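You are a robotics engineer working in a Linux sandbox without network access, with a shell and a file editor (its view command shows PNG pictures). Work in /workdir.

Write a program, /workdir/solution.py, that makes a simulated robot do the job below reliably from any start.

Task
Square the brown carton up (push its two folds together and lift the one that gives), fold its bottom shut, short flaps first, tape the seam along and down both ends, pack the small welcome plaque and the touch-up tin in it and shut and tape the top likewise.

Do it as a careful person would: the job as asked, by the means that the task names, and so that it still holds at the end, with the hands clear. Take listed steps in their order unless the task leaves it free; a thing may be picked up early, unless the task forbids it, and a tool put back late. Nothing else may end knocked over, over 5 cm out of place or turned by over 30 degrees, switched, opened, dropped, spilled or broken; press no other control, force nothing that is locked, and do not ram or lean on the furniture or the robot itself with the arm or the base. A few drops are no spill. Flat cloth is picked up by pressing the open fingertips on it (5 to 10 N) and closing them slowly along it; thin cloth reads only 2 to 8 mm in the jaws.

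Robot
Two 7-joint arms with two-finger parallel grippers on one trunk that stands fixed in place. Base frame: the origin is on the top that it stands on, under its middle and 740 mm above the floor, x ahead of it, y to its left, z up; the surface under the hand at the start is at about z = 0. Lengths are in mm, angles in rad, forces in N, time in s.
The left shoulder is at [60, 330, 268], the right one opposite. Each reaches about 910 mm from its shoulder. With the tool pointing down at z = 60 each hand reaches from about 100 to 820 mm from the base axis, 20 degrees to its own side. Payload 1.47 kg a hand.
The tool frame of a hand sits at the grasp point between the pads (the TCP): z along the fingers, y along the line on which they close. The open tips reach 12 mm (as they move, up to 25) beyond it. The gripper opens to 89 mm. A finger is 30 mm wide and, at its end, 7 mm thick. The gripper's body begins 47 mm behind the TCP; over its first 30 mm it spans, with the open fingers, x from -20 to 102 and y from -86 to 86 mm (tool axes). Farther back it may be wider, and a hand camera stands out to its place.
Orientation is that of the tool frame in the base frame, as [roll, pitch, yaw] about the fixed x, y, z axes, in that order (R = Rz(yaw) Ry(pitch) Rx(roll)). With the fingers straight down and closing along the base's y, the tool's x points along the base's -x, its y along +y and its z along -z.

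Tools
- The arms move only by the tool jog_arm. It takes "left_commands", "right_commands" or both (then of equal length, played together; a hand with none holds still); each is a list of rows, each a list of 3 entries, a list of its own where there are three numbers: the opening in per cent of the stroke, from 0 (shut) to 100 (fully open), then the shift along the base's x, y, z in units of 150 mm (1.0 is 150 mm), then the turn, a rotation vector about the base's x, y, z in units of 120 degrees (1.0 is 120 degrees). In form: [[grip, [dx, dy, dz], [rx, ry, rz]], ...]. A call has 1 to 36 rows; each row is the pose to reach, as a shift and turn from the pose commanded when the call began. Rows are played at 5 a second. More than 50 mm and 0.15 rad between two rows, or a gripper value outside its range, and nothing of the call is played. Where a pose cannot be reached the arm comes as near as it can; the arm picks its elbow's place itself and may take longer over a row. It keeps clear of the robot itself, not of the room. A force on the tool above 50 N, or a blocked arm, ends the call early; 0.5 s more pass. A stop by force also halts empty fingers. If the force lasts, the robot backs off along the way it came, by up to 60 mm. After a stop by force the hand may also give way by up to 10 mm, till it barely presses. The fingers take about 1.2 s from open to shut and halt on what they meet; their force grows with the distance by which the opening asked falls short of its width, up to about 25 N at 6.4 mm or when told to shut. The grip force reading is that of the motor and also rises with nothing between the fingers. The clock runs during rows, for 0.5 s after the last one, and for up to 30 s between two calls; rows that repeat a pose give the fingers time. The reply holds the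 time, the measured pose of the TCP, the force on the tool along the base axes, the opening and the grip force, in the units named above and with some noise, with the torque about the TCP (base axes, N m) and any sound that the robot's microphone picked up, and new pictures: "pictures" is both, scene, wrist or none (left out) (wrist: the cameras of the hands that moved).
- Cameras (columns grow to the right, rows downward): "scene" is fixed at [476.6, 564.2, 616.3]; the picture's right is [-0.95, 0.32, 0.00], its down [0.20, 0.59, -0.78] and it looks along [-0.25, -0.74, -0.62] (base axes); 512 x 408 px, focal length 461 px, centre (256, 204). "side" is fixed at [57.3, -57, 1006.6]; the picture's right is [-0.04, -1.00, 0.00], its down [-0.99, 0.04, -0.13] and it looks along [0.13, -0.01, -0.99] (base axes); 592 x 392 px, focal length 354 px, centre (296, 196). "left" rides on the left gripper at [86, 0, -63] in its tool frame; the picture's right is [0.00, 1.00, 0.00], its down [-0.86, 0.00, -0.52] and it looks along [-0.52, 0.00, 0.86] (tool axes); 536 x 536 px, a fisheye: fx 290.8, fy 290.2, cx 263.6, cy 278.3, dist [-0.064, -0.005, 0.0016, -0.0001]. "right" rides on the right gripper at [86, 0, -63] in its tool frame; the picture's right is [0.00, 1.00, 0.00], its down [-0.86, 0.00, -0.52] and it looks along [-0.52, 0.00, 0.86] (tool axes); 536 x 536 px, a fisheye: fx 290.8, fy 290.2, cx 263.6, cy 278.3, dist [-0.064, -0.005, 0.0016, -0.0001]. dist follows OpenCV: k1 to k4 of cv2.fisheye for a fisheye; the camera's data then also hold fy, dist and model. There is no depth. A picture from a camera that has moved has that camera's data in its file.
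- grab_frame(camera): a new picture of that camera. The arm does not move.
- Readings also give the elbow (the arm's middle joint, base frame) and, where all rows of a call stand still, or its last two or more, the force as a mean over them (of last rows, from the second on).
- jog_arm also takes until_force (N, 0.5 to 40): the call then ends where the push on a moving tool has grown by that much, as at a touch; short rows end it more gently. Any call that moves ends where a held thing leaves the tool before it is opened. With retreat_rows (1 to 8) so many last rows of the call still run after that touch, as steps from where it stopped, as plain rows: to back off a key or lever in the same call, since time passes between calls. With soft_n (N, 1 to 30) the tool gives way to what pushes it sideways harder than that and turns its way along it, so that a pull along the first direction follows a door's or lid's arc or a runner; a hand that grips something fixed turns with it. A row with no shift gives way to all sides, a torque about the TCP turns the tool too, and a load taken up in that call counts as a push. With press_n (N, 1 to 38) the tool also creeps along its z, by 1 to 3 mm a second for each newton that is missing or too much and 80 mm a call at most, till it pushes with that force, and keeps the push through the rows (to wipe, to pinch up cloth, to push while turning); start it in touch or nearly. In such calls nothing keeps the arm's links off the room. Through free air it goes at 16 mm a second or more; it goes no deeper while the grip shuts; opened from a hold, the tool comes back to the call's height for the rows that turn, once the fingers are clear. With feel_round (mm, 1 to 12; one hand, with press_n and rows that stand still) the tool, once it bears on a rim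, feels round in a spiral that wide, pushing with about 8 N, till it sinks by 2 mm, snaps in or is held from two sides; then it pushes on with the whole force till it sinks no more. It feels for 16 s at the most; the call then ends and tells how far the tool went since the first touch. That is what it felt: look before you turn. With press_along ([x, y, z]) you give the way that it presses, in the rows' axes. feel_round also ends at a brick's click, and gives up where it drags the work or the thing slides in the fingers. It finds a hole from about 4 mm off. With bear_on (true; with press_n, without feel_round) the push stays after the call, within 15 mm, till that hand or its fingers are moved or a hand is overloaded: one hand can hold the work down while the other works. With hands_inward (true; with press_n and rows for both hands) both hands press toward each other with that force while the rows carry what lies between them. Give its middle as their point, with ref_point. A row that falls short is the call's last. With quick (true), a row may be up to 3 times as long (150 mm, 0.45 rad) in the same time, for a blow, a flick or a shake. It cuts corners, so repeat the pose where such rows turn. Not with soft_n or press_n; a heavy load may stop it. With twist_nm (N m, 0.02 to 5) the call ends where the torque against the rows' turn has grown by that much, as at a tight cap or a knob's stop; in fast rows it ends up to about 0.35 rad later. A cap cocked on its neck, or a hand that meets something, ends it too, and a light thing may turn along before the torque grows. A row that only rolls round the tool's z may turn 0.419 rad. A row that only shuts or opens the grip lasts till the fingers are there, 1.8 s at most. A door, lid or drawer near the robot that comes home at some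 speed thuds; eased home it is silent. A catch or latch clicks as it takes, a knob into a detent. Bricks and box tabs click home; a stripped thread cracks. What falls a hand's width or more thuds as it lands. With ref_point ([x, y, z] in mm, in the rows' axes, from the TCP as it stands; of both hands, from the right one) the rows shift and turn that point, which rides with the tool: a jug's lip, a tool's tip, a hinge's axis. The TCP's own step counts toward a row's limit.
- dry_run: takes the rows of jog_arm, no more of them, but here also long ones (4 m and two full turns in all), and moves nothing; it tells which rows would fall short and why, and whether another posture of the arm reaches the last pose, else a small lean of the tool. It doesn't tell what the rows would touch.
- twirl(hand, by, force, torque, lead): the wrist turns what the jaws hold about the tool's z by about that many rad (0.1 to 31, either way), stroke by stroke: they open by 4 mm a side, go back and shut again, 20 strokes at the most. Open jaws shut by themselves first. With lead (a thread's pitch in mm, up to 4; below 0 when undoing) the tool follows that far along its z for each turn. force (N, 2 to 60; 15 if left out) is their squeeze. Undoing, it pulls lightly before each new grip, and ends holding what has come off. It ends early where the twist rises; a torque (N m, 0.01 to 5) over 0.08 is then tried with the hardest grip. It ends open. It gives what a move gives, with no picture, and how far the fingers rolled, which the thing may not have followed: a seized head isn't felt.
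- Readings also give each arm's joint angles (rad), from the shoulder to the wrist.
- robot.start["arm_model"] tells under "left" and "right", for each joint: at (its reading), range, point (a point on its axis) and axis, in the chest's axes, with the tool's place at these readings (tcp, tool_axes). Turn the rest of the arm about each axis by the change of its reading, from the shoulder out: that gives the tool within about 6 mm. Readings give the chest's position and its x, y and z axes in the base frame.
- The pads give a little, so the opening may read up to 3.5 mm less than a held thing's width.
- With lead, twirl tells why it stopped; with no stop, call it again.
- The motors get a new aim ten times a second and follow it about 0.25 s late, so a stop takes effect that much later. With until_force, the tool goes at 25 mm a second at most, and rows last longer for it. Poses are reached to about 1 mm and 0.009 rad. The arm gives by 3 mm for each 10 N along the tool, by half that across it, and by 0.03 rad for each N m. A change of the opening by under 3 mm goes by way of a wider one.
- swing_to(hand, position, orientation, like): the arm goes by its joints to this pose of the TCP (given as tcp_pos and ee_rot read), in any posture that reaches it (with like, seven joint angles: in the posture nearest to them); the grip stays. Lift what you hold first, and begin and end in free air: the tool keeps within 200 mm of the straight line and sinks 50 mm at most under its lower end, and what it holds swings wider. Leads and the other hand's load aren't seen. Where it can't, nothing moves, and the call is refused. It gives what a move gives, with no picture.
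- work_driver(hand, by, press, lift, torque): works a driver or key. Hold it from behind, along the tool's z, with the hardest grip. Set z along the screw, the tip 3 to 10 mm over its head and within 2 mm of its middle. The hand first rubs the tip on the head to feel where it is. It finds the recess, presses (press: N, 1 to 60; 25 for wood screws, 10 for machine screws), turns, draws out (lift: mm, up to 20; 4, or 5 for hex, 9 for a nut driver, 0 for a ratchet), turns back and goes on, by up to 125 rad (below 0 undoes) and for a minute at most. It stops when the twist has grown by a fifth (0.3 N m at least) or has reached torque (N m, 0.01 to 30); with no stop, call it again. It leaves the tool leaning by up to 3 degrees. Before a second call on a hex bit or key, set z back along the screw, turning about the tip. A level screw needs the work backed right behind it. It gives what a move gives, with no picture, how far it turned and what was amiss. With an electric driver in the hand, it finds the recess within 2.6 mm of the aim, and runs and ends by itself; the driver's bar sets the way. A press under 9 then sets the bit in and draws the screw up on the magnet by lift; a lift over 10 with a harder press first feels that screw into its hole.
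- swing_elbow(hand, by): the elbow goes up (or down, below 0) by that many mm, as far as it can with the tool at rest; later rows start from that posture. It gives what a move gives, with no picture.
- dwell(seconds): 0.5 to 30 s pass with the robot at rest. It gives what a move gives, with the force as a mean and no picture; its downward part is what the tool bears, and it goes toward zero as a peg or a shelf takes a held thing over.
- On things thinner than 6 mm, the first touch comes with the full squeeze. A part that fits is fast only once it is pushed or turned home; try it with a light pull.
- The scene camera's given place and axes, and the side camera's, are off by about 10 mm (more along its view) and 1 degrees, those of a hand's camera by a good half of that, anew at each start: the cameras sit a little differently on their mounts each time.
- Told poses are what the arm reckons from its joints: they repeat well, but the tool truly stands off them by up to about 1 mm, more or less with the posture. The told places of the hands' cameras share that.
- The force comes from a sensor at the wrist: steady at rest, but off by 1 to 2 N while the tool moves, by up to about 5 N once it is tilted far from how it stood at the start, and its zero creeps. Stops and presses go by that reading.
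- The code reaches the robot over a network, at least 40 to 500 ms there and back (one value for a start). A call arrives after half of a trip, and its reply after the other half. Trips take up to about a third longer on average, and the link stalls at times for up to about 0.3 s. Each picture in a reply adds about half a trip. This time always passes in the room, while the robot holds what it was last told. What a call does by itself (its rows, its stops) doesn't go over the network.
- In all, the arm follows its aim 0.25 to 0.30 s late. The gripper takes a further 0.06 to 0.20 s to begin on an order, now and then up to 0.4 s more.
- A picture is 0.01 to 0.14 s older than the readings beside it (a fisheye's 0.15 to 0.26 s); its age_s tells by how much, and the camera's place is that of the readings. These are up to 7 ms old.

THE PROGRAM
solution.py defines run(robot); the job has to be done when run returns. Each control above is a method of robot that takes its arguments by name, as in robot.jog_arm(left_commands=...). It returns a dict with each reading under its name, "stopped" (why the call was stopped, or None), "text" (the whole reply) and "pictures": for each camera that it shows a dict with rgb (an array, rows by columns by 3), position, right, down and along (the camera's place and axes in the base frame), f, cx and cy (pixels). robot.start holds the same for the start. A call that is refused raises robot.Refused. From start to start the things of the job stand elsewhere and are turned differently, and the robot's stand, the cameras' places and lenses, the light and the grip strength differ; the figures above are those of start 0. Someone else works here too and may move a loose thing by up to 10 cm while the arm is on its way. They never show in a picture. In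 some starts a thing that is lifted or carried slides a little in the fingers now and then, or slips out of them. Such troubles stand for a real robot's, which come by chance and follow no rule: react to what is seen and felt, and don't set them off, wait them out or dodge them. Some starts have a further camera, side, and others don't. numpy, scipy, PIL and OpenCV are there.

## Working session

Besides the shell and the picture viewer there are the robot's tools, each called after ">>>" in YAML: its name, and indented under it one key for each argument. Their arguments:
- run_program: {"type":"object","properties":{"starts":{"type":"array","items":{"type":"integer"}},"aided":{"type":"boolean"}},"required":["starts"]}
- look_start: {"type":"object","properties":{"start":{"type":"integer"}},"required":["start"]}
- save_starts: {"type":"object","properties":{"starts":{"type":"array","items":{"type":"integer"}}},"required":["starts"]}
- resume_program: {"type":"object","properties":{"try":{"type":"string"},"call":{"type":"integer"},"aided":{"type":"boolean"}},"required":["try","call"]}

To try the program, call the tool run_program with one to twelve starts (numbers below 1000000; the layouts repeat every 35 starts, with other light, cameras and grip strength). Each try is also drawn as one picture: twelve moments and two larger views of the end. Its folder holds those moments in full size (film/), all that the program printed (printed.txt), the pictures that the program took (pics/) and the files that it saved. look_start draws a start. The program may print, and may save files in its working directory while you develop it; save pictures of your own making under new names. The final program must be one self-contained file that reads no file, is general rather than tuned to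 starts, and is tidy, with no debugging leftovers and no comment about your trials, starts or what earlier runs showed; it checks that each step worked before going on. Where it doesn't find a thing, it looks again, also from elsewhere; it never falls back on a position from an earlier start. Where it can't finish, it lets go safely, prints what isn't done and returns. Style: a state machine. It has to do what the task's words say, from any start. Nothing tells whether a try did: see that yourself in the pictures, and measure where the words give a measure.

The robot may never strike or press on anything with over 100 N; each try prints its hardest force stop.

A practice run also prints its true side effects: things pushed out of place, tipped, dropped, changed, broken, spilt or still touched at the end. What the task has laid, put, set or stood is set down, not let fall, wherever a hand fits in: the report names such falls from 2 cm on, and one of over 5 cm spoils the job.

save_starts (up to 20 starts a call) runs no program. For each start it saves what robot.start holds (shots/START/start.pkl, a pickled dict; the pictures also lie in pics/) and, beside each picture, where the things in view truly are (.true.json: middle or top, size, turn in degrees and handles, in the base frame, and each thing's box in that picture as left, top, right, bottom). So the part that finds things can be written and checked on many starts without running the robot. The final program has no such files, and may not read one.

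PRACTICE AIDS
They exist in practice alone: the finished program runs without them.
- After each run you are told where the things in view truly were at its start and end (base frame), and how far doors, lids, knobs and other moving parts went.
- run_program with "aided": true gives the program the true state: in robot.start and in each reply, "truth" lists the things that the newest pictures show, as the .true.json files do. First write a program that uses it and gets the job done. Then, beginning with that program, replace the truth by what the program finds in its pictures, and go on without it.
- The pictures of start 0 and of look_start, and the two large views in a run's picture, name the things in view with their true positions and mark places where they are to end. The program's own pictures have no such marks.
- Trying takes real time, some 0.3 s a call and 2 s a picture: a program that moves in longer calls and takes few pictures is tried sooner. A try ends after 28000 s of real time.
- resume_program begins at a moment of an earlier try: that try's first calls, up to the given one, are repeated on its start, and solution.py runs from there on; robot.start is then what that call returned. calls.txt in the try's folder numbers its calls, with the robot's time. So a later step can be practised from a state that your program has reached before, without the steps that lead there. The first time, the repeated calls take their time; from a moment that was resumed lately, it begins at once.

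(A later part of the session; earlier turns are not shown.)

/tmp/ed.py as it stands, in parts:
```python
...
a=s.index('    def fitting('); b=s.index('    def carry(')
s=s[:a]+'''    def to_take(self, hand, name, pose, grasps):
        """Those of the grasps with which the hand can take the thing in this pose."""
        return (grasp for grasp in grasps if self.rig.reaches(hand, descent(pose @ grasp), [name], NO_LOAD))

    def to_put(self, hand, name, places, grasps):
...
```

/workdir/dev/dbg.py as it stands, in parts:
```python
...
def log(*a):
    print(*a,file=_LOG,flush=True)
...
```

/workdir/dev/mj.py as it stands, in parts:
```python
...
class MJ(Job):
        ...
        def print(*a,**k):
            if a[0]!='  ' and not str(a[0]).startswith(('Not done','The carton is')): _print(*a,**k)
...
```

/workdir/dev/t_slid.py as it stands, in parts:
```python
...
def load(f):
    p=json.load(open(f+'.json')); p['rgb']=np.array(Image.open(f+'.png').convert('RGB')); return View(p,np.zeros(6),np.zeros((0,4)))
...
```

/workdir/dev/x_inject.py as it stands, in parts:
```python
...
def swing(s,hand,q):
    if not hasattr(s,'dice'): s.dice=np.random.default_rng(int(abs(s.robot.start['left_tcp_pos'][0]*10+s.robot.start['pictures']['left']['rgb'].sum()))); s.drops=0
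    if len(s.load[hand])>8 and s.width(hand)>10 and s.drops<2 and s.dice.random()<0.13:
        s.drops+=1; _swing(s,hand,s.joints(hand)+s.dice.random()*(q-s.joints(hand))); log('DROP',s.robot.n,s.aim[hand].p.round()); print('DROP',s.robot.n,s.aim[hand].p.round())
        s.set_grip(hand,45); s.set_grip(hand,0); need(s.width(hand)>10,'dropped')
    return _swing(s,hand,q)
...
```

>>> run_program:
  starts: [0,1,2,3,4,5,16,27]
  aided: true

```text
start 0: the program ran to its end; ended at 2011 s after 665 calls; force stops 0; side effects: tape gun on the floor; picture: runs/075_start0/film.png
truly, at the start (base frame, mm): brown carton middle [138.0, -147.0, 2.0], turned -86.0 degrees; small welcome plaque middle [291.0, 172.0, 10.0], turned -50.0 degrees; brown carton inside top [93.0, -150.0, 89.0], turned -86.0 degrees; touch-up tin middle [112.0, 67.0, 23.0], turned 123.0 degrees; carton leaflet middle [548.0, -206.0, 133.0], turned -102.0 degrees; brown carton back top flap middle [242.0, -311.0, 12.0], turned to 0.0 degrees (shut 90.0, open 0.0); brown carton right top flap middle [241.0, -346.0, 5.0], turned to -0.0 degrees (shut 90.0, open 0.0); brown carton back wall middle [149.0, -317.0, 12.0], turned to 178.0 degrees (shut 90.0, open 0.0); brown carton front top flap middle [232.0, -141.0, 2.0], turned to 0.0 degrees (shut 90.0, open 0.0); brown carton left top flap middle [225.0, -106.0, 9.0], turned to 0.0 degrees (shut 90.0, open 0.0); red tape gun middle [161.0, -559.0, 29.0], turned 17.0 degrees; brown carton left wall middle [136.0, -112.0, 9.0], turned to 2.0 degrees (shut 90.0, open 0.0); brown carton back bottom flap middle [55.0, -323.0, 12.0], turned to 0.0 degrees (shut 90.0, open 0.0)
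truly, at the end (base frame, mm): brown carton middle [293.0, -29.0, 52.0], turned -92.0 degrees; small welcome plaque middle [153.0, -14.0, 17.0], turned -93.0 degrees; brown carton inside top [206.0, -25.0, 8.0], turned -92.0 degrees; touch-up tin middle [212.0, -33.0, 27.0], turned 166.0 degrees; carton leaflet middle [548.0, -206.0, 133.0], turned -102.0 degrees; brown carton right top flap middle [203.0, -103.0, 101.0], turned to 87.7 degrees (shut 90.0, open 0.0); brown carton right wall middle [201.0, -146.0, 52.0], turned to 90.2 degrees (shut 90.0, open 0.0); brown carton left wall middle [211.0, 97.0, 52.0], turned to 90.2 degrees (shut 90.0, open 0.0); brown carton front top flap middle [258.0, -27.0, 129.0], turned to 52.7 degrees (shut 90.0, open 0.0); brown carton left top flap middle [209.0, 54.0, 101.0], turned to 87.7 degrees (shut 90.0, open 0.0)
truly, parts that move: brown carton back top flap turns from 90 (shut) to 0 (open) degrees: 0 at the start, 0 to 90.3 on the way, 52.7 at the end; brown carton right top flap turns from 90 (shut) to 0 (open) degrees: -0 at the start, -0 to 136.1 on the way, 87.7 at the end; brown carton back wall turns from 90 (shut) to 0 (open) degrees: 178 at the start, 71.2 to 178 on the way, 89.8 at the end; brown carton front top flap turns from 90 (shut) to 0 (open) degrees: 0 at the start, -0.2 to 90.3 on the way, 52.7 at the end; brown carton left top flap turns from 90 (shut) to 0 (open) degrees: 0 at the start, 0 to 135 on the way, 87.7 at the end; brown carton left wall turns from 90 (shut) to 0 (open) degrees: 2 at the start, 2 to 108.8 on the way, 90.2 at the end; brown carton back bottom flap turns from 90 (shut) to 0 (open) degrees: 0 at the start, -1.6 to 90.3 on the way, 90 at the end; brown carton left bottom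 flap turns from 90 (shut) to 0 (open) degrees: 0 at the start, 0 to 138.8 on the way, 89.7 at the end
DROP 419 [ 186. -479.  356.]
tack (top): dropped
right_gun (top): the tape gun is not to be seen
right_gun (top): the tape gun is not to be seen
right_gun (top): the tape gun is not to be seen
right_gun (top): the tape gun is not to be seen
right_gun (top): the tape gun is not to be seen
right_gun (top): the tape gun is not to be seen
right_gun (top): the tape gun is not to be seen
right_gun (top): the tape gun is not to be seen
Not done: tape the top

start 1: the program ran to its end; ended at 1532 s after 713 calls; force stops 0; side effects: none; picture: runs/075_start1/film.png
truly, at the start (base frame, mm): brown carton middle [138.0, -58.0, 2.0], turned -94.0 degrees; small welcome plaque middle [292.0, 177.0, 10.0], turned -61.0 degrees; brown carton inside top [93.0, -55.0, 89.0], turned -94.0 degrees; touch-up tin middle [110.0, 174.0, 23.0], turned 164.0 degrees; carton leaflet middle [557.0, -153.0, 133.0], turned -93.0 degrees; brown carton front top flap middle [231.0, -64.0, 2.0], turned to 0.0 degrees (shut 90.0, open 0.0); brown carton left top flap middle [230.0, -28.0, 9.0], turned to 0.0 degrees (shut 90.0, open 0.0); brown carton back top flap middle [220.0, -233.0, 12.0], turned to 0.0 degrees (shut 90.0, open 0.0); brown carton left wall middle [140.0, -23.0, 9.0], turned to 2.0 degrees (shut 90.0, open 0.0); brown carton back wall middle [127.0, -227.0, 12.0], turned to 178.0 degrees (shut 90.0, open 0.0)
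truly, at the end (base frame, mm): brown carton middle [292.0, -41.0, 52.0], turned -92.0 degrees; small welcome plaque middle [152.0, -27.0, 17.0], turned -91.0 degrees; brown carton inside top [205.0, -38.0, 8.0], turned -92.0 degrees; touch-up tin middle [210.0, -48.0, 27.0], turned -153.0 degrees; red tape gun middle [120.0, -621.0, 27.0], turned 63.0 degrees; brown carton left top flap middle [208.0, 40.0, 99.0], turned to 89.9 degrees (shut 90.0, open 0.0); brown carton left wall middle [210.0, 84.0, 52.0], turned to 90.0 degrees (shut 90.0, open 0.0); brown carton front top flap middle [249.0, -40.0, 103.0], turned to 89.8 degrees (shut 90.0, open 0.0); green plaque middle [-130.0, -950.0, 218.0], turned 180.0 degrees; brown carton back top flap middle [162.0, -37.0, 103.0], turned to 90.2 degrees (shut 90.0, open 0.0); brown carton left bottom flap middle [208.0, 40.0, 5.0], turned to 89.8 degrees (shut 90.0, open 0.0); brown carton right top flap middle [202.0, -117.0, 99.0], turned to 89.9 degrees (shut 90.0, open 0.0); brown carton front bottom flap middle [249.0, -40.0, 2.0], turned to 90.0 degrees (shut 90.0, open 0.0); brown carton back wall middle [118.0, -35.0, 52.0], turned to 90.0 degrees (shut 90.0, open 0.0); brown carton back bottom flap middle [162.0, -37.0, 2.0], turned to 90.0 degrees (shut 90.0, open 0.0)
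truly, parts that move: brown carton front top flap turns from 90 (shut) to 0 (open) degrees: 0 at the start, 0 to 90.3 on the way, 89.8 at the end; brown carton left top flap turns from 90 (shut) to 0 (open) degrees: 0 at the start, 0 to 135 on the way, 89.9 at the end; brown carton back top flap turns from 90 (shut) to 0 (open) degrees: 0 at the start, -0.2 to 90.3 on the way, 90.2 at the end; brown carton left wall turns from 90 (shut) to 0 (open) degrees: 2 at the start, 2 to 109.1 on the way, 90 at the end; brown carton back wall turns from 90 (shut) to 0 (open) degrees: 178 at the start, 70.9 to 178 on the way, 90 at the end; brown carton left bottom flap turns from 90 (shut) to 0 (open) degrees: 0 at the start, 0 to 139.7 on the way, 89.8 at the end; brown carton front bottom flap turns from 90 (shut) to 0 (open) degrees: 0 at the start, -1.5 to 90.3 on the way, 90 at the end; brown carton back bottom flap turns from 90 (shut) to 0 (open) degrees: 0 at the start, -1.9 to 90.3 on the way, 90 at the end
DROP 241 [  95. -562.  181.]
return_gun (bottom): dropped
DROP 497 [ 106. -581.  259.]
return_gun (top): dropped
right_gun (top): the fingers do not get round the tape gun on its hub
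right_gun (top): the fingers do not get round the tape gun on its hub
right_gun (top): the fingers do not get round the tape gun on its hub
right_gun (top): the fingers do not get round the tape gun on its hub
right_gun (top): the fingers do not get round the tape gun on its hub
right_gun (top): the fingers do not get round the tape gun on its hub
right_gun (top): the fingers do not get round the tape gun on its hub
right_gun (top): the fingers do not get round the tape gun on its hub
Not done: tape the top

start 2: the program ran to its end; ended at 1006 s after 537 calls; force stops 0; side effects: none; picture: runs/075_start2/film.png
truly, at the start (base frame, mm): brown carton middle [198.0, -117.0, 2.0], turned -87.0 degrees; small welcome plaque middle [227.0, 139.0, 10.0], turned 69.0 degrees; brown carton inside top [153.0, -119.0, 89.0], turned -87.0 degrees; touch-up tin middle [61.0, 140.0, 23.0], turned -70.0 degrees; carton leaflet middle [481.0, -179.0, 133.0], turned -84.0 degrees; brown carton back top flap middle [299.0, -282.0, 12.0], turned to 0.0 degrees (shut 90.0, open 0.0); brown carton left top flap middle [286.0, -78.0, 9.0], turned to 0.0 degrees (shut 90.0, open 0.0); brown carton front top flap middle [291.0, -112.0, 2.0], turned to 0.0 degrees (shut 90.0, open 0.0); brown carton back wall middle [205.0, -286.0, 12.0], turned to 178.0 degrees (shut 90.0, open 0.0); brown carton left wall middle [196.0, -82.0, 9.0], turned to 2.0 degrees (shut 90.0, open 0.0); brown carton back bottom flap middle [112.0, -291.0, 12.0], turned to 0.0 degrees (shut 90.0, open 0.0)
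truly, at the end (base frame, mm): brown carton middle [293.0, -30.0, 52.0], turned -92.0 degrees; small welcome plaque middle [150.0, -16.0, 17.0], turned 86.0 degrees; brown carton inside top [206.0, -27.0, 8.0], turned -92.0 degrees; touch-up tin middle [210.0, -35.0, 27.0], turned -27.0 degrees; brown carton right top flap middle [203.0, -105.0, 99.0], turned to 89.8 degrees (shut 90.0, open 0.0); brown carton left top flap middle [209.0, 52.0, 99.0], turned to 89.8 degrees (shut 90.0, open 0.0); brown carton front top flap middle [250.0, -28.0, 103.0], turned to 89.9 degrees (shut 90.0, open 0.0); brown carton back top flap middle [162.0, -25.0, 103.0], turned to 90.1 degrees (shut 90.0, open 0.0); brown carton right wall middle [201.0, -148.0, 52.0], turned to 90.0 degrees (shut 90.0, open 0.0); brown carton left wall middle [210.0, 95.0, 52.0], turned to 90.0 degrees (shut 90.0, open 0.0); carton leaflet middle [481.0, -179.0, 133.0], turned -84.0 degrees; brown carton back wall middle [119.0, -23.0, 52.0], turned to 90.0 degrees (shut 90.0, open 0.0); brown carton left bottom flap middle [209.0, 52.0, 5.0], turned to 89.7 degrees (shut 90.0, open 0.0); brown carton front bottom flap middle [250.0, -28.0, 2.0], turned to 90.0 degrees (shut 90.0, open 0.0); brown carton back bottom flap middle [162.0, -25.0, 2.0], turned to 90.0 degrees (shut 90.0, open 0.0)
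truly, parts that move: brown carton back top flap turns from 90 (shut) to 0 (open) degrees: 0 at the start, 0 to 90.3 on the way, 90.1 at the end; brown carton left top flap turns from 90 (shut) to 0 (open) degrees: 0 at the start, -0.1 to 136.1 on the way, 89.8 at the end; brown carton front top flap turns from 90 (shut) to 0 (open) degrees: 0 at the start, -0.2 to 90.3 on the way, 89.9 at the end; brown carton back wall turns from 90 (shut) to 0 (open) degrees: 178 at the start, 71 to 178 on the way, 90 at the end; brown carton left wall turns from 90 (shut) to 0 (open) degrees: 2 at the start, 2 to 109 on the way, 90 at the end; brown carton back bottom flap turns from 90 (shut) to 0 (open) degrees: 0 at the start, -2.2 to 90.3 on the way, 90 at the end; brown carton left bottom flap turns from 90 (shut) to 0 (open) degrees: 0 at the start, 0 to 147.2 on the way, 89.7 at the end; brown carton front bottom flap turns from 90 (shut) to 0 (open) degrees: 0 at the start, -1.5 to 90.3 on the way, 90 at the end
DROP 429 [  42. -552.  215.]
tack (top): dropped
The carton is packed and taped.

start 3: the program ran to its end; ended at 1197 s after 596 calls; force stops 0; side effects: none; picture: runs/075_start3/film.png
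truly, at the start (base frame, mm): brown carton middle [192.0, -76.0, 2.0], turned -106.0 degrees; small welcome plaque middle [308.0, 171.0, 10.0], turned -125.0 degrees; brown carton inside top [150.0, -64.0, 89.0], turned -106.0 degrees; touch-up tin middle [22.0, 124.0, 23.0], turned 66.0 degrees; carton leaflet middle [484.0, -251.0, 133.0], turned -84.0 degrees; brown carton front top flap middle [282.0, -103.0, 2.0], turned to 0.0 degrees (shut 90.0, open 0.0); brown carton left top flap middle [288.0, -68.0, 9.0], turned to 0.0 degrees (shut 90.0, open 0.0); brown carton back top flap middle [235.0, -266.0, 12.0], turned to 0.0 degrees (shut 90.0, open 0.0); brown carton left wall middle [202.0, -43.0, 9.0], turned to 2.0 degrees (shut 90.0, open 0.0); brown carton back wall middle [144.0, -239.0, 12.0], turned to 178.0 degrees (shut 90.0, open 0.0); brown carton left bottom flap middle [116.0, -17.0, 9.0], turned to 0.0 degrees (shut 90.0, open 0.0)
truly, at the end (base frame, mm): brown carton middle [293.0, -40.0, 52.0], turned -92.0 degrees; small welcome plaque middle [147.0, -25.0, 17.0], turned 88.0 degrees; brown carton inside top [206.0, -36.0, 8.0], turned -92.0 degrees; touch-up tin middle [210.0, -45.0, 27.0], turned 110.0 degrees; brown carton right top flap middle [203.0, -115.0, 99.0], turned to 89.9 degrees (shut 90.0, open 0.0); brown carton front top flap middle [249.0, -38.0, 103.0], turned to 89.8 degrees (shut 90.0, open 0.0); brown carton left top flap middle [209.0, 42.0, 99.0], turned to 89.9 degrees (shut 90.0, open 0.0); brown carton back top flap middle [162.0, -34.0, 103.0], turned to 90.1 degrees (shut 90.0, open 0.0); brown carton right wall middle [201.0, -158.0, 52.0], turned to 90.0 degrees (shut 90.0, open 0.0); brown carton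 left wall middle [211.0, 86.0, 52.0], turned to 90.0 degrees (shut 90.0, open 0.0); brown carton back wall middle [119.0, -33.0, 52.0], turned to 90.0 degrees (shut 90.0, open 0.0); carton leaflet middle [484.0, -251.0, 133.0], turned -84.0 degrees; brown carton left bottom flap middle [209.0, 42.0, 5.0], turned to 89.8 degrees (shut 90.0, open 0.0); brown carton front bottom flap middle [249.0, -38.0, 2.0], turned to 90.0 degrees (shut 90.0, open 0.0); brown carton back bottom flap middle [162.0, -34.0, 2.0], turned to 90.0 degrees (shut 90.0, open 0.0)
truly, parts that move: brown carton front top flap turns from 90 (shut) to 0 (open) degrees: 0 at the start, -0.4 to 90.3 on the way, 89.8 at the end; brown carton left top flap turns from 90 (shut) to 0 (open) degrees: 0 at the start, 0 to 136.7 on the way, 89.9 at the end; brown carton back top flap turns from 90 (shut) to 0 (open) degrees: 0 at the start, 0 to 90.3 on the way, 90.1 at the end; brown carton left wall turns from 90 (shut) to 0 (open) degrees: 2 at the start, 2 to 109.1 on the way, 90 at the end; brown carton back wall turns from 90 (shut) to 0 (open) degrees: 178 at the start, 70.9 to 178 on the way, 90 at the end; brown carton left bottom flap turns from 90 (shut) to 0 (open) degrees: 0 at the start, 0 to 147.3 on the way, 89.8 at the end; brown carton back bottom flap turns from 90 (shut) to 0 (open) degrees: 0 at the start, -2.1 to 90.3 on the way, 90 at the end; brown carton front bottom flap turns from 90 (shut) to 0 (open) degrees: 0 at the start, -1.5 to 90.3 on the way, 90 at the end
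clear_bench (bottom): the tin has slipped out of the hand
DROP 257 [ 201. -286.  434.]
return_gun (bottom): dropped
right_gun (bottom): the tape gun on its nose had to be dragged free
The carton is packed and taped.

start 4: the program ran to its end; ended at 931 s after 482 calls; force stops 0; side effects: none; picture: runs/075_start4/film.png
truly, at the start (base frame, mm): brown carton middle [148.0, -129.0, 2.0], turned -85.0 degrees; small welcome plaque middle [300.0, 136.0, 10.0], turned 106.0 degrees; brown carton inside top [104.0, -132.0, 89.0], turned -85.0 degrees; touch-up tin middle [120.0, 129.0, 23.0], turned -26.0 degrees; carton leaflet middle [511.0, -161.0, 133.0], turned -83.0 degrees; brown carton back top flap middle [255.0, -291.0, 12.0], turned to 0.0 degrees (shut 90.0, open 0.0); brown carton left top flap middle [235.0, -87.0, 9.0], turned to 0.0 degrees (shut 90.0, open 0.0); brown carton back wall middle [162.0, -298.0, 12.0], turned to 178.0 degrees (shut 90.0, open 0.0); brown carton front top flap middle [242.0, -121.0, 2.0], turned to 0.0 degrees (shut 90.0, open 0.0); red tape gun middle [182.0, -569.0, 29.0], turned 0.0 degrees; brown carton left wall middle [145.0, -94.0, 9.0], turned to 2.0 degrees (shut 90.0, open 0.0); brown carton back bottom flap middle [68.0, -306.0, 12.0], turned to 0.0 degrees (shut 90.0, open 0.0)
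truly, at the end (base frame, mm): brown carton middle [293.0, -40.0, 52.0], turned -92.0 degrees; small welcome plaque middle [151.0, -25.0, 17.0], turned 87.0 degrees; brown carton inside top [206.0, -37.0, 8.0], turned -92.0 degrees; touch-up tin middle [211.0, -45.0, 27.0], turned 22.0 degrees; brown carton right top flap middle [203.0, -115.0, 99.0], turned to 90.0 degrees (shut 90.0, open 0.0); brown carton front top flap middle [249.0, -38.0, 103.0], turned to 90.2 degrees (shut 90.0, open 0.0); brown carton left top flap middle [208.0, 42.0, 99.0], turned to 90.0 degrees (shut 90.0, open 0.0); brown carton back top flap middle [162.0, -35.0, 103.0], turned to 90.3 degrees (shut 90.0, open 0.0); brown carton right wall middle [202.0, -159.0, 52.0], turned to 90.1 degrees (shut 90.0, open 0.0); brown carton left wall middle [210.0, 85.0, 52.0], turned to 90.1 degrees (shut 90.0, open 0.0); brown carton back wall middle [119.0, -34.0, 52.0], turned to 89.9 degrees (shut 90.0, open 0.0); carton leaflet middle [511.0, -161.0, 133.0], turned -83.0 degrees; brown carton left bottom flap middle [208.0, 42.0, 5.0], turned to 89.8 degrees (shut 90.0, open 0.0); brown carton front bottom flap middle [249.0, -38.0, 2.0], turned to 90.0 degrees (shut 90.0, open 0.0); brown carton back bottom flap middle [162.0, -35.0, 2.0], turned to 90.0 degrees (shut 90.0, open 0.0)
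truly, parts that move: brown carton back top flap turns from 90 (shut) to 0 (open) degrees: 0 at the start, 0 to 90.3 on the way, 90.3 at the end; brown carton left top flap turns from 90 (shut) to 0 (open) degrees: 0 at the start, 0 to 134.9 on the way, 90 at the end; brown carton back wall turns from 90 (shut) to 0 (open) degrees: 178 at the start, 70.9 to 178 on the way, 89.9 at the end; brown carton front top flap turns from 90 (shut) to 0 (open) degrees: 0 at the start, -0.1 to 90.3 on the way, 90.2 at the end; brown carton left wall turns from 90 (shut) to 0 (open) degrees: 2 at the start, 2 to 109.1 on the way, 90.1 at the end; brown carton back bottom flap turns from 90 (shut) to 0 (open) degrees: 0 at the start, -1.7 to 90.3 on the way, 90 at the end; brown carton left bottom flap turns from 90 (shut) to 0 (open) degrees: 0 at the start, 0 to 144.1 on the way, 89.8 at the end; brown carton front bottom flap turns from 90 (shut) to 0 (open) degrees: 0 at the start, -1.5 to 90.3 on the way, 90 at the end
The carton is packed and taped.

start 5: the program ran to its end; ended at 1111 s after 522 calls; force stops 0; side effects: none; picture: runs/075_start5/film.png
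truly, at the start (base frame, mm): brown carton middle [148.0, -137.0, 2.0], turned -90.0 degrees; small welcome plaque middle [69.0, 184.0, 10.0], turned -168.0 degrees; brown carton inside top [103.0, -137.0, 89.0], turned -90.0 degrees; touch-up tin middle [134.0, 91.0, 23.0], turned 104.0 degrees; carton leaflet middle [488.0, -222.0, 133.0], turned -90.0 degrees; brown carton back top flap middle [242.0, -307.0, 12.0], turned to 0.0 degrees (shut 90.0, open 0.0); brown carton left top flap middle [238.0, -102.0, 9.0], turned to 0.0 degrees (shut 90.0, open 0.0); brown carton front top flap middle [242.0, -137.0, 2.0], turned to 0.0 degrees (shut 90.0, open 0.0); red tape gun middle [168.0, -582.0, 29.0], turned 0.0 degrees; brown carton back wall middle [148.0, -307.0, 12.0], turned to 178.0 degrees (shut 90.0, open 0.0); brown carton left wall middle [148.0, -102.0, 9.0], turned to 2.0 degrees (shut 90.0, open 0.0)
truly, at the end (base frame, mm): brown carton middle [293.0, -29.0, 52.0], turned -92.0 degrees; small welcome plaque middle [152.0, -18.0, 17.0], turned -94.0 degrees; brown carton inside top [206.0, -26.0, 8.0], turned -92.0 degrees; touch-up tin middle [211.0, -36.0, 27.0], turned 102.0 degrees; brown carton right top flap middle [203.0, -104.0, 99.0], turned to 90.0 degrees (shut 90.0, open 0.0); brown carton left top flap middle [209.0, 53.0, 99.0], turned to 90.0 degrees (shut 90.0, open 0.0); brown carton front top flap middle [249.0, -28.0, 103.0], turned to 89.8 degrees (shut 90.0, open 0.0); brown carton back top flap middle [162.0, -24.0, 103.0], turned to 90.3 degrees (shut 90.0, open 0.0); brown carton right wall middle [201.0, -147.0, 52.0], turned to 90.1 degrees (shut 90.0, open 0.0); brown carton left wall middle [210.0, 96.0, 52.0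], turned to 90.1 degrees (shut 90.0, open 0.0); carton leaflet middle [488.0, -222.0, 133.0], turned -90.0 degrees; brown carton back wall middle [119.0, -22.0, 52.0], turned to 89.9 degrees (shut 90.0, open 0.0); brown carton left bottom flap middle [209.0, 53.0, 5.0], turned to 89.8 degrees (shut 90.0, open 0.0); brown carton front bottom flap middle [249.0, -28.0, 2.0], turned to 90.0 degrees (shut 90.0, open 0.0); brown carton back bottom flap middle [162.0, -24.0, 2.0], turned to 90.0 degrees (shut 90.0, open 0.0)
truly, parts that move: brown carton back top flap turns from 90 (shut) to 0 (open) degrees: 0 at the start, -0.1 to 90.3 on the way, 90.3 at the end; brown carton left top flap turns from 90 (shut) to 0 (open) degrees: 0 at the start, 0 to 135.3 on the way, 90 at the end; brown carton front top flap turns from 90 (shut) to 0 (open) degrees: 0 at the start, -0.3 to 90.3 on the way, 89.8 at the end; brown carton back wall turns from 90 (shut) to 0 (open) degrees: 178 at the start, 70.8 to 178 on the way, 89.9 at the end; brown carton left wall turns from 90 (shut) to 0 (open) degrees: 2 at the start, 2 to 109.2 on the way, 90.1 at the end; brown carton left bottom flap turns from 90 (shut) to 0 (open) degrees: 0 at the start, 0 to 142.9 on the way, 89.8 at the end; brown carton front bottom flap turns from 90 (shut) to 0 (open) degrees: 0 at the start, -1.5 to 90.3 on the way, 90 at the end; brown carton back bottom flap turns from 90 (shut) to 0 (open) degrees: 0 at the start, -2.4 to 90.3 on the way, 90 at the end
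DROP 423 [ 218. -177.  393.]
tack (top): the gun has slid far in the fingers
The carton is packed and taped.

start 16: the program ran to its end; ended at 1332 s after 402 calls; force stops 0; side effects: tape gun on the floor; picture: runs/075_start16/film.png
truly, at the start (base frame, mm): brown carton middle [136.0, 77.0, 2.0], turned 76.0 degrees; small welcome plaque middle [243.0, -167.0, 10.0], turned 5.0 degrees; brown carton inside top [179.0, 66.0, 89.0], turned 76.0 degrees; touch-up tin middle [72.0, -166.0, 23.0], turned -110.0 degrees; brown carton back bottom flap middle [267.0, 220.0, 12.0], turned to 0.0 degrees (shut 90.0, open 0.0); brown carton front bottom flap middle [227.0, 54.0, 2.0], turned to 0.0 degrees (shut 90.0, open 0.0); brown carton left bottom flap middle [215.0, 21.0, 9.0], turned to 0.0 degrees (shut 90.0, open 0.0); brown carton back wall middle [176.0, 242.0, 12.0], turned to 178.0 degrees (shut 90.0, open 0.0); brown carton left wall middle [127.0, 42.0, 9.0], turned to 2.0 degrees (shut 90.0, open 0.0)
truly, at the end (base frame, mm): brown carton middle [291.0, -37.0, 137.0], turned 88.0 degrees; small welcome plaque middle [-253.0, -280.0, 10.0], turned -180.0 degrees; brown carton inside top [204.0, -35.0, 181.0], turned 88.0 degrees; touch-up tin middle [-166.0, -201.0, 23.0], turned 71.0 degrees; brown carton front bottom flap middle [263.0, -37.0, 220.0], turned to 40.7 degrees (shut 90.0, open 0.0); brown carton left bottom flap middle [202.0, -114.0, 186.0], turned to 86.5 degrees (shut 90.0, open 0.0); brown carton left wall middle [201.0, -157.0, 137.0], turned to 89.9 degrees (shut 90.0, open 0.0); brown carton back bottom flap middle [146.0, -33.0, 220.0], turned to 40.6 degrees (shut 90.0, open 0.0); brown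 carton right bottom flap middle [206.0, 44.0, 186.0], turned to 86.5 degrees (shut 90.0, open 0.0); brown carton left top flap middle [201.0, -157.0, 47.0], turned to 0.0 degrees (shut 90.0, open 0.0); brown carton front top flap middle [291.0, -37.0, 43.0], turned to 0.4 degrees (shut 90.0, open 0.0); brown carton back wall middle [117.0, -32.0, 137.0], turned to 90.1 degrees (shut 90.0, open 0.0); brown carton right wall middle [208.0, 87.0, 137.0], turned to 89.9 degrees (shut 90.0, open 0.0); brown carton back top flap middle [119.0, -32.0, 43.0], turned to 1.5 degrees (shut 90.0, open 0.0); brown carton right top flap middle [208.0, 87.0, 47.0], turned to -0.0 degrees (shut 90.0, open 0.0)
truly, parts that move: brown carton back bottom flap turns from 90 (shut) to 0 (open) degrees: 0 at the start, -1.2 to 52.5 on the way, 40.6 at the end; brown carton front bottom flap turns from 90 (shut) to 0 (open) degrees: 0 at the start, -2.1 to 65.4 on the way, 40.7 at the end; brown carton left bottom flap turns from 90 (shut) to 0 (open) degrees: 0 at the start, 0 to 147.4 on the way, 86.5 at the end; brown carton back wall turns from 90 (shut) to 0 (open) degrees: 178 at the start, 70.8 to 178 on the way, 90.1 at the end; brown carton left wall turns from 90 (shut) to 0 (open) degrees: 2 at the start, 2 to 109.2 on the way, 89.9 at the end; brown carton back top flap turns from 90 (shut) to 0 (open) degrees: 0 at the start, 0 to 2.2 on the way, 1.5 at the end; brown carton front top flap turns from 90 (shut) to 0 (open) degrees: 0 at the start, 0 to 1.6 on the way, 0.4 at the end; brown carton left top flap turns from 90 (shut) to 0 (open) degrees: 0 at the start, 0 to 0 on the way, 0 at the end
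DROP 186 [354. 358. 161.]
tack (bottom): dropped
right_gun (bottom): the tape gun on its hub cannot be brought to its place
right_gun (bottom): the tape gun on its hub cannot be brought to its place
right_gun (bottom): the tape gun on its hub cannot be brought to its place
right_gun (bottom): the tape gun on its hub cannot be brought to its place
right_gun (bottom): the tape gun on its hub cannot be brought to its place
right_gun (bottom): the tape gun on its hub cannot be brought to its place
right_gun (bottom): the tape gun on its hub cannot be brought to its place
right_gun (bottom): the tape gun on its hub cannot be brought to its place
Not done: tape the bottom, pack the plaque, pack the tin, fold the top shut, tape the top

start 27: the program ran to its end; ended at 2099 s after 826 calls; force stops 0; side effects: tape gun on the floor; picture: runs/075_start27/film.png
truly, at the start (base frame, mm): brown carton middle [154.0, 76.0, 2.0], turned 83.0 degrees; small welcome plaque middle [20.0, -111.0, 10.0], turned 7.0 degrees; brown carton inside top [198.0, 71.0, 89.0], turned 83.0 degrees; touch-up tin middle [173.0, -157.0, 23.0], turned 7.0 degrees; brown carton back bottom flap middle [268.0, 233.0, 12.0], turned to 0.0 degrees (shut 90.0, open 0.0); brown carton front bottom flap middle [247.0, 64.0, 2.0], turned to 0.0 degrees (shut 90.0, open 0.0); brown carton back wall middle [175.0, 245.0, 12.0], turned to 178.0 degrees (shut 90.0, open 0.0); brown carton left bottom flap middle [239.0, 30.0, 9.0], turned to 0.0 degrees (shut 90.0, open 0.0); brown carton left wall middle [150.0, 41.0, 9.0], turned to 2.0 degrees (shut 90.0, open 0.0)
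truly, at the end (base frame, mm): brown carton middle [119.0, -32.0, 52.0], turned 88.0 degrees; small welcome plaque middle [150.0, -24.0, 17.0], turned -94.0 degrees; brown carton inside top [206.0, -35.0, 8.0], turned 88.0 degrees; touch-up tin middle [209.0, -44.0, 27.0], turned 6.0 degrees; brown carton left top flap middle [203.0, -113.0, 102.0], turned to 86.7 degrees (shut 90.0, open 0.0); brown carton left wall middle [202.0, -157.0, 53.0], turned to 90.0 degrees (shut 90.0, open 0.0); brown carton back top flap middle [263.0, -37.0, 136.0], turned to 42.3 degrees (shut 90.0, open 0.0); brown carton right wall middle [210.0, 87.0, 53.0], turned to 90.0 degrees (shut 90.0, open 0.0); brown carton right top flap middle [208.0, 44.0, 102.0], turned to 86.8 degrees (shut 90.0, open 0.0)
truly, parts that move: brown carton back bottom flap turns from 90 (shut) to 0 (open) degrees: 0 at the start, -1.5 to 90.3 on the way, 89.8 at the end; brown carton front bottom flap turns from 90 (shut) to 0 (open) degrees: 0 at the start, -1.4 to 90.3 on the way, 89.8 at the end; brown carton back wall turns from 90 (shut) to 0 (open) degrees: 178 at the start, 70.9 to 178 on the way, 90 at the end; brown carton left bottom flap turns from 90 (shut) to 0 (open) degrees: 0 at the start, 0 to 152.9 on the way, 89.7 at the end; brown carton left wall turns from 90 (shut) to 0 (open) degrees: 2 at the start, 2 to 109.1 on the way, 90 at the end; brown carton back top flap turns from 90 (shut) to 0 (open) degrees: 0 at the start, -0.5 to 66.6 on the way, 42.3 at the end; brown carton front top flap turns from 90 (shut) to 0 (open) degrees: 0 at the start, 0 to 52.5 on the way, 42.5 at the end; brown carton left top flap turns from 90 (shut) to 0 (open) degrees: 0 at the start, 0 to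 136 on the way, 86.7 at the end
DROP 287 [352. 378. 132.]
return_gun (bottom): dropped
DROP 526 [441. -57. 300.]
tack (top): dropped
right_gun (top): the tape gun is not to be seen
right_gun (top): the tape gun is not to be seen
right_gun (top): the tape gun is not to be seen
right_gun (top): the tape gun is not to be seen
right_gun (top): the tape gun is not to be seen
right_gun (top): the tape gun is not to be seen
right_gun (top): the tape gun is not to be seen
right_gun (top): the tape gun is not to be seen
Not done: tape the top
```

```bash
cd /workdir && cat > dev/a.sh <<'EOF'
#!/bin/bash
# a.sh FOLDER FIRSTCALL N: short log from that call on
sed -n "/^$2 /,\$p" /workdir/runs/$1/log.txt | sed 's/W=[0-9]*.*K\[[^]]*\] p[-0-9]* r[-0-9]* y[-0-9]*//; s/##.*//; s/; the commanded pose is now the measured one//' | grep -v "grab_frame\|dwell\|NONE\|swing.*[LR]\[\(250\|249\|260\|330\|200\),-*\(150\|230\|200\|110\|460\|400\)," | cut -c1-${4:-150} | head -$3
EOF
chmod +x dev/a.sh; dev/a.sh 075_start1 496 26; echo; dev/a.sh 075_start16 186 40; echo; dev/a.sh 075_start0 417 7; ls runs/075_start1 | grep see_5[1-3]
```

```text
496 jog_a 986.9 L[135,6,211] F[-0.1,-1.2,1.5] w0   
STATE return_gun
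497 swing 989.8 R[106,-581,259] F[-2.7,0.4,-2.5] w22   
DROP 497 [ 106. -581.  259.]
498 jog_a 991.3 R[106,-581,260] F[-2.9,0.3,0.4] w40   !! heard: thud 
499 jog_a 992.9 R[106,-581,260] F[-2.8,0.2,1.6] w0   
TROUBLE dropped
500 jog_a 994.5 R[89,-588,291] F[-2.9,0.5,1.4] w0   
501 jog_a 995.5 R[89,-588,290] F[-3.1,0.3,1.5] w0   
502 jog_a 997.1 L[123,20,244] F[-0.3,-1.3,2.0] w0   
503 jog_a 999.7 L[123,20,291] F[-0.4,-1.2,1.9] w0   
STATE right_gun
504 swing 1003.2 L[206,189,363] F[-1.8,0.8,-0.5] w0   
506 swing 1009.3 R[294,-452,344] F[-0.6,-0.2,0.4] w0   
SEE tape gun on its hub [ 150. -588.   65.] match 0.64/89 6 
521 jog_a 1051.0 R[330,-200,330] F[-0.1,-0.1,0.4] w48   
522 swing 1053.3 R[226,-399,287] F[0.0,0.0,0.1] w48   
523 swing 1055.2 R[87,-658,131] F[-0.4,-0.3,0.7] w48   
SEE tape gun on its hub [ 152. -590.   63.] match 0.62/155 1 err [ 82.7 104.4] -1.7
526 jog_a 1058.1 R[88,-657,96] F[0.0,0.1,0.1] w48   
527 jog_a 1060.0 R[89,-658,78] F[0.4,0.0,2.7] w48   !! stopped in row 1 (right hand): touch 
528 jog_a 1062.2 R[88,-657,177] F[0.1,0.2,0.4] w48   
TROUBLE the fingers do not get round the tape gun on its hub
529 jog_a 1063.7 R[88,-657,218] F[-0.4,-0.1,0.2] w48   
530 jog_a 1067.3 R[88,-657,290] F[-0.2,-0.3,0.1] w48   
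STATE right_gun

186 swing 364.4 L[354,358,160] F[1.1,0.2,-3.5] w22   
DROP 186 [354. 358. 161.]
187 jog_a 365.6 L[354,358,160] F[0.8,0.1,-1.0] w40   !! heard: thud, thud 
188 jog_a 367.1 L[354,358,160] F[0.6,0.1,0.5] w0   
TROUBLE dropped
189 jog_a 368.6 L[360,356,200] F[0.6,0.1,0.1] w0   
190 jog_a 372.8 L[359,356,290] F[0.8,-0.3,-0.3] w0   
STATE right_gun
SEE tape gun on its hub [-278.  333.  120.] match 0.64/42 6 
205 jog_a 421.0 L[330,200,330] F[0.6,-0.2,-0.2] w0   
206 swing 426.4 L[285,546,386] F[0.7,0.2,-0.1] w0   
207 jog_a 427.9 R[330,-200,330] F[-0.2,-0.3,0.5] w0   
208 jog_a 441.1 L[284,546,386] F[0.8,-0.0,-0.5] w0   
209 swing 445.1 L[284,546,386] F[1.0,-0.1,-0.4] w0   
210 jog_a 445.9 R[330,-200,330] F[-0.5,-0.1,0.5] w0   
211 jog_a 459.4 L[284,546,386] F[0.5,-0.3,-0.3] w0   
212 swing 463.8 L[284,546,386] F[0.9,-0.4,-0.3] w0   
213 jog_a 464.6 R[330,-200,330] F[-0.2,-0.1,0.4] w0   
TROUBLE the tape gun on its hub cannot be brought to its place
STATE right_gun
SEE tape gun on its hub [-279.  333.  117.] match 0.62/42 6 
229 jog_a 522.7 L[330,200,330] F[0.4,-0.4,-0.4] w0   
230 swing 528.3 L[284,547,387] F[1.0,-0.2,-0.2] w0   
231 jog_a 529.2 R[330,-200,330] F[-0.1,0.3,0.5] w0   
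232 jog_a 543.5 L[284,546,386] F[1.1,-0.1,-0.4] w0   
233 swing 548.1 L[284,546,386] F[0.7,-0.1,-0.5] w0   
234 jog_a 549.0 R[330,-200,330] F[-0.0,0.2,0.3] w0   
235 jog_a 562.8 L[284,546,386] F[0.7,-0.3,-0.2] w0   
236 swing 567.2 L[284,546,386] F[0.7,-0.1,-0.4] w0   
237 jog_a 568.1 R[330,-200,330] F[0.2,-0.3,0.5] w0   
238 jog_a 582.2 L[284,546,386] F[0.9,-0.2,-0.5] w0   
239 swing 586.8 L[284,546,386] F[0.9,-0.3,-0.6] w0   
240 jog_a 587.6 R[330,-200,330] F[-0.1,-0.4,0.5] w0   
TROUBLE the tape gun on its hub cannot be brought to its place
STATE right_gun
242 swing 600.1 R[259,-150,400] F[0.0,-0.3,0.4] w0   
246 swing 604.2 L[250,229,340] F[0.3,-0.4,-0.2] w0   
SEE tape gun on its hub [-278.  333.  117.] match 0.62/42 6 
256 jog_a 643.9 L[330,200,330] F[0.8,-0.4,-0.5] w0   
257 swing 649.0 L[283,547,386] F[0.9,-0.5,-0.4] w0   

417 jog_a 885.9 L[208,47,120] F[-4.2,-1.1,16.5] w91   
418 swing 888.2 L[208,47,121] F[-3.9,-1.5,16.3] w91 R[132,-534,314] F[0.2,0.3,-4.7] w22   
419 swing 890.4 L[208,47,121] F[-3.4,-1.4,16.2] w91 R[185,-479,355] F[0.2,0.2,-4.6] w22   
DROP 419 [ 186. -479.  356.]
420 jog_a 892.0 L[208,47,121] F[-3.4,-1.5,16.1] w91 R[186,-480,355] F[0.4,0.5,-2.3] w40   
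421 jog_a 893.7 L[208,47,121] F[-3.4,-1.5,16.0] w91 R[185,-480,355] F[0.3,0.5,-0.6] w0   !! heard: thud 
TROUBLE dropped
see_520_tape.jpg
see_525_tape.jpg
```

```bash
cd /workdir && python3 - <<'EOF'
import cv2,glob,numpy as np,pickle
a=cv2.imread('runs/075_start1/see_525_tape.jpg')
v=pickle.load(open('runs/075_start1/view_525.pkl','rb')); print([t for t in v[4] if 'gun' in t['name']])
fs=sorted(glob.glob('runs/075_start16/see_204_*')); b=cv2.imread(fs[0])
cv2.imwrite('/tmp/a.png',np.hstack([cv2.resize(a,None,fx=1,fy=1),b[:,:536]]))
EOF
grep "SEE tape gun on" runs/075_start1/log.txt | grep -v NONE | cut -c1-120; grep "SEE tape gun on" runs/075_start{2,3,27}/log.txt runs/06[0-4]*/log.txt| grep -v NONE | cut -c1-140 | head -30
```

```text
[{'name': 'red tape gun', 'centre': [125.0, -617.0, 27.0], 'size': [307.0, 125.0, 58.0], 'yaw': 65.0, 'tilt': 176, 'foot_top_z': [-13.0, 68.0], 'handles': [[69.0, -694.0, 21.0]]}]
SEE tape gun on its hub [ 150. -588.   65.] match 0.64/89 6 
SEE tape gun on its hub [ 152. -590.   63.] match 0.62/155 1 err [ 82.7 104.4] -1.7
SEE tape gun on its hub [ 149. -589.   64.] match 0.64/88 6 
SEE tape gun on its hub [ 151. -591.   63.] match 0.62/155 1 err [ 83.  103.5] -0.9
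SEE tape gun on its hub [ 149. -589.   64.] match 0.65/88 6 
SEE tape gun on its hub [ 151. -591.   63.] match 0.62/155 1 err [ 83.6 103.9] -1.2
SEE tape gun on its hub [ 148. -590.   64.] match 0.64/88 6 
SEE tape gun on its hub [ 150. -592.   63.] match 0.62/155 1 err [ 83.8 102.9] -1.4
SEE tape gun on its hub [ 148. -591.   64.] match 0.62/88 6 
SEE tape gun on its hub [ 150. -593.   62.] match 0.63/154 1 err [ 84.6 102.4] -1.7
SEE tape gun on its hub [ 147. -591.   63.] match 0.63/87 6 
SEE tape gun on its hub [ 149. -593.   62.] match 0.63/155 1 err [ 85.1 101.9] -0.9
SEE tape gun on its hub [ 147. -592.   63.] match 0.64/86 6 
SEE tape gun on its hub [ 149. -594.   62.] match 0.63/155 1 err [ 85.6 102.3] -1.1
SEE tape gun on its hub [ 146. -593.   63.] match 0.64/86 6 
SEE tape gun on its hub [ 148. -594.   62.] match 0.62/155 1 err [ 85.1 101.7] -1.4
runs/075_start3/log.txt:SEE tape gun on its nose [ 233. -273. -130.] match 0.67/359 6 err [-43.1 -51.1] 0.1
runs/075_start3/log.txt:SEE tape gun on its nose [ 236. -430. -130.] match 0.79/505 12 err [-42.5 -50.8] 0.0
runs/075_start3/log.txt:SEE tape gun on its nose [ 230. -435. -130.] match 0.93/273 1 err [-47.6 -56. ] -0.4
runs/060_start1076/log.txt:SEE tape gun on its nose [ 189. -345.  -84.] match 0.70/255 6 err [  7.9 -66. ] -0.1
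runs/060_start1076/log.txt:SEE tape gun on its nose [ 250. -340.  -84.] match 0.68/242 6 err [  8.6 -65.6] 0.1
runs/060_start1076/log.txt:SEE tape gun on its nose [ 307. -335.  -84.] match 0.72/264 6 err [  8.5 -65.8] 0.7
runs/061_start1076/log.txt:SEE tape gun on its nose [ 189. -345.  -84.] match 0.69/256 6 err [  8.1 -66.2] -0.1
runs/061_start1076/log.txt:SEE tape gun on its nose [ 191. -349.  -84.] match 0.82/184 1 err [ 10.2 -70.4] -0.2
runs/062_start1076/log.txt:SEE tape gun on its nose [ 189. -345.  -84.] match 0.68/256 6 err [  8.1 -65.9] -0.2
runs/062_start1076/log.txt:SEE tape gun on its nose [ 191. -349.  -84.] match 0.80/186 1 err [ 10.  -70.4] -0.3
runs/063_start1076/log.txt:SEE tape gun on its nose [ 189. -345.  -84.] match 0.68/256 6 err [  8.1 -65.9] -0.1
runs/063_start1076/log.txt:SEE tape gun on its nose [ 191. -350.  -84.] match 0.81/185 1 err [ 10.1 -70.5] -0.3
runs/064_start1076/log.txt:SEE tape gun on its nose [ 189. -345.  -84.] match 0.70/255 6 err [  7.8 -66. ] -0.1
runs/064_start1076/log.txt:SEE tape gun on its nose [ 191. -349.  -84.] match 0.81/186 1 err [  9.8 -70.4] -0.3
```

View /tmp/a.png

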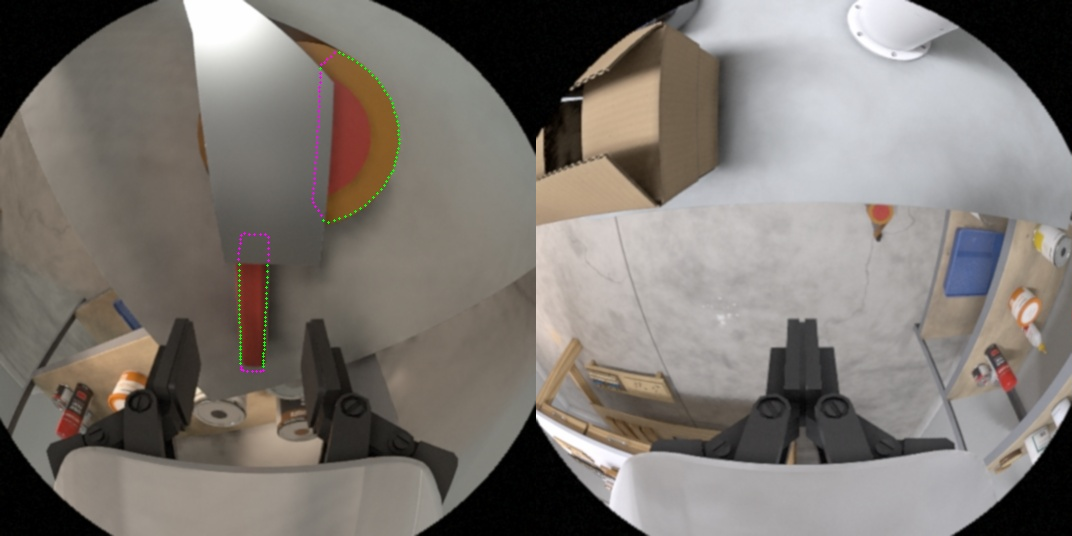

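```bash
cd /workdir && python3 - <<'EOF'
import cv2,glob,numpy as np,pickle
ims=[]
for f in sorted(glob.glob('runs/075_start0/view_4[2-5]*.pkl'))[:12]:
    v=pickle.load(open(f,'rb')); g=[t for t in v[4] or [] if 'gun' in t['name']]
    print(f[-7:-4],v[0],g)
    if v[0]=='right': ims.append(cv2.resize(cv2.imdecode(v[1]['rgb'],1)[...,::-1],(400,400)))
cv2.imwrite('/tmp/a.png',np.hstack([ims[k] for k in (0,3,4)]))
EOF
dev/a.sh 075_start0 420 12
```

```text
429 left []
430 right []
434 left []
435 right []
439 left []
440 right []
444 left []
445 right []
449 left []
450 right []
454 left []
455 right []
420 jog_a 892.0 L[208,47,121] F[-3.4,-1.5,16.1] w91 R[186,-480,355] F[0.4,0.5,-2.3] w40   
421 jog_a 893.7 L[208,47,121] F[-3.4,-1.5,16.0] w91 R[185,-480,355] F[0.3,0.5,-0.6] w0   !! heard: thud 
TROUBLE dropped
422 jog_a 895.7 L[211,64,148] F[0.9,-0.5,0.8] w89   !! stopped in row 4 (left hand): the held thing left the tool 
423 jog_a 896.7 L[211,64,148] F[1.3,-0.6,0.9] w89   
424 jog_a 902.7 L[210,65,277] F[0.1,-0.5,-1.1] w88   
STATE right_gun
425 swing 906.0 L[237,104,339] F[-0.3,0.1,-0.2] w88   
432 swing 919.9 R[250,-229,340] F[0.2,0.4,-0.2] w0   
437 swing 931.2 R[329,-201,330] F[0.3,0.1,0.0] w0   
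447 swing 981.4 R[200,-109,380] F[0.2,-0.1,-0.2] w0   
TROUBLE the tape gun is not to be seen
```

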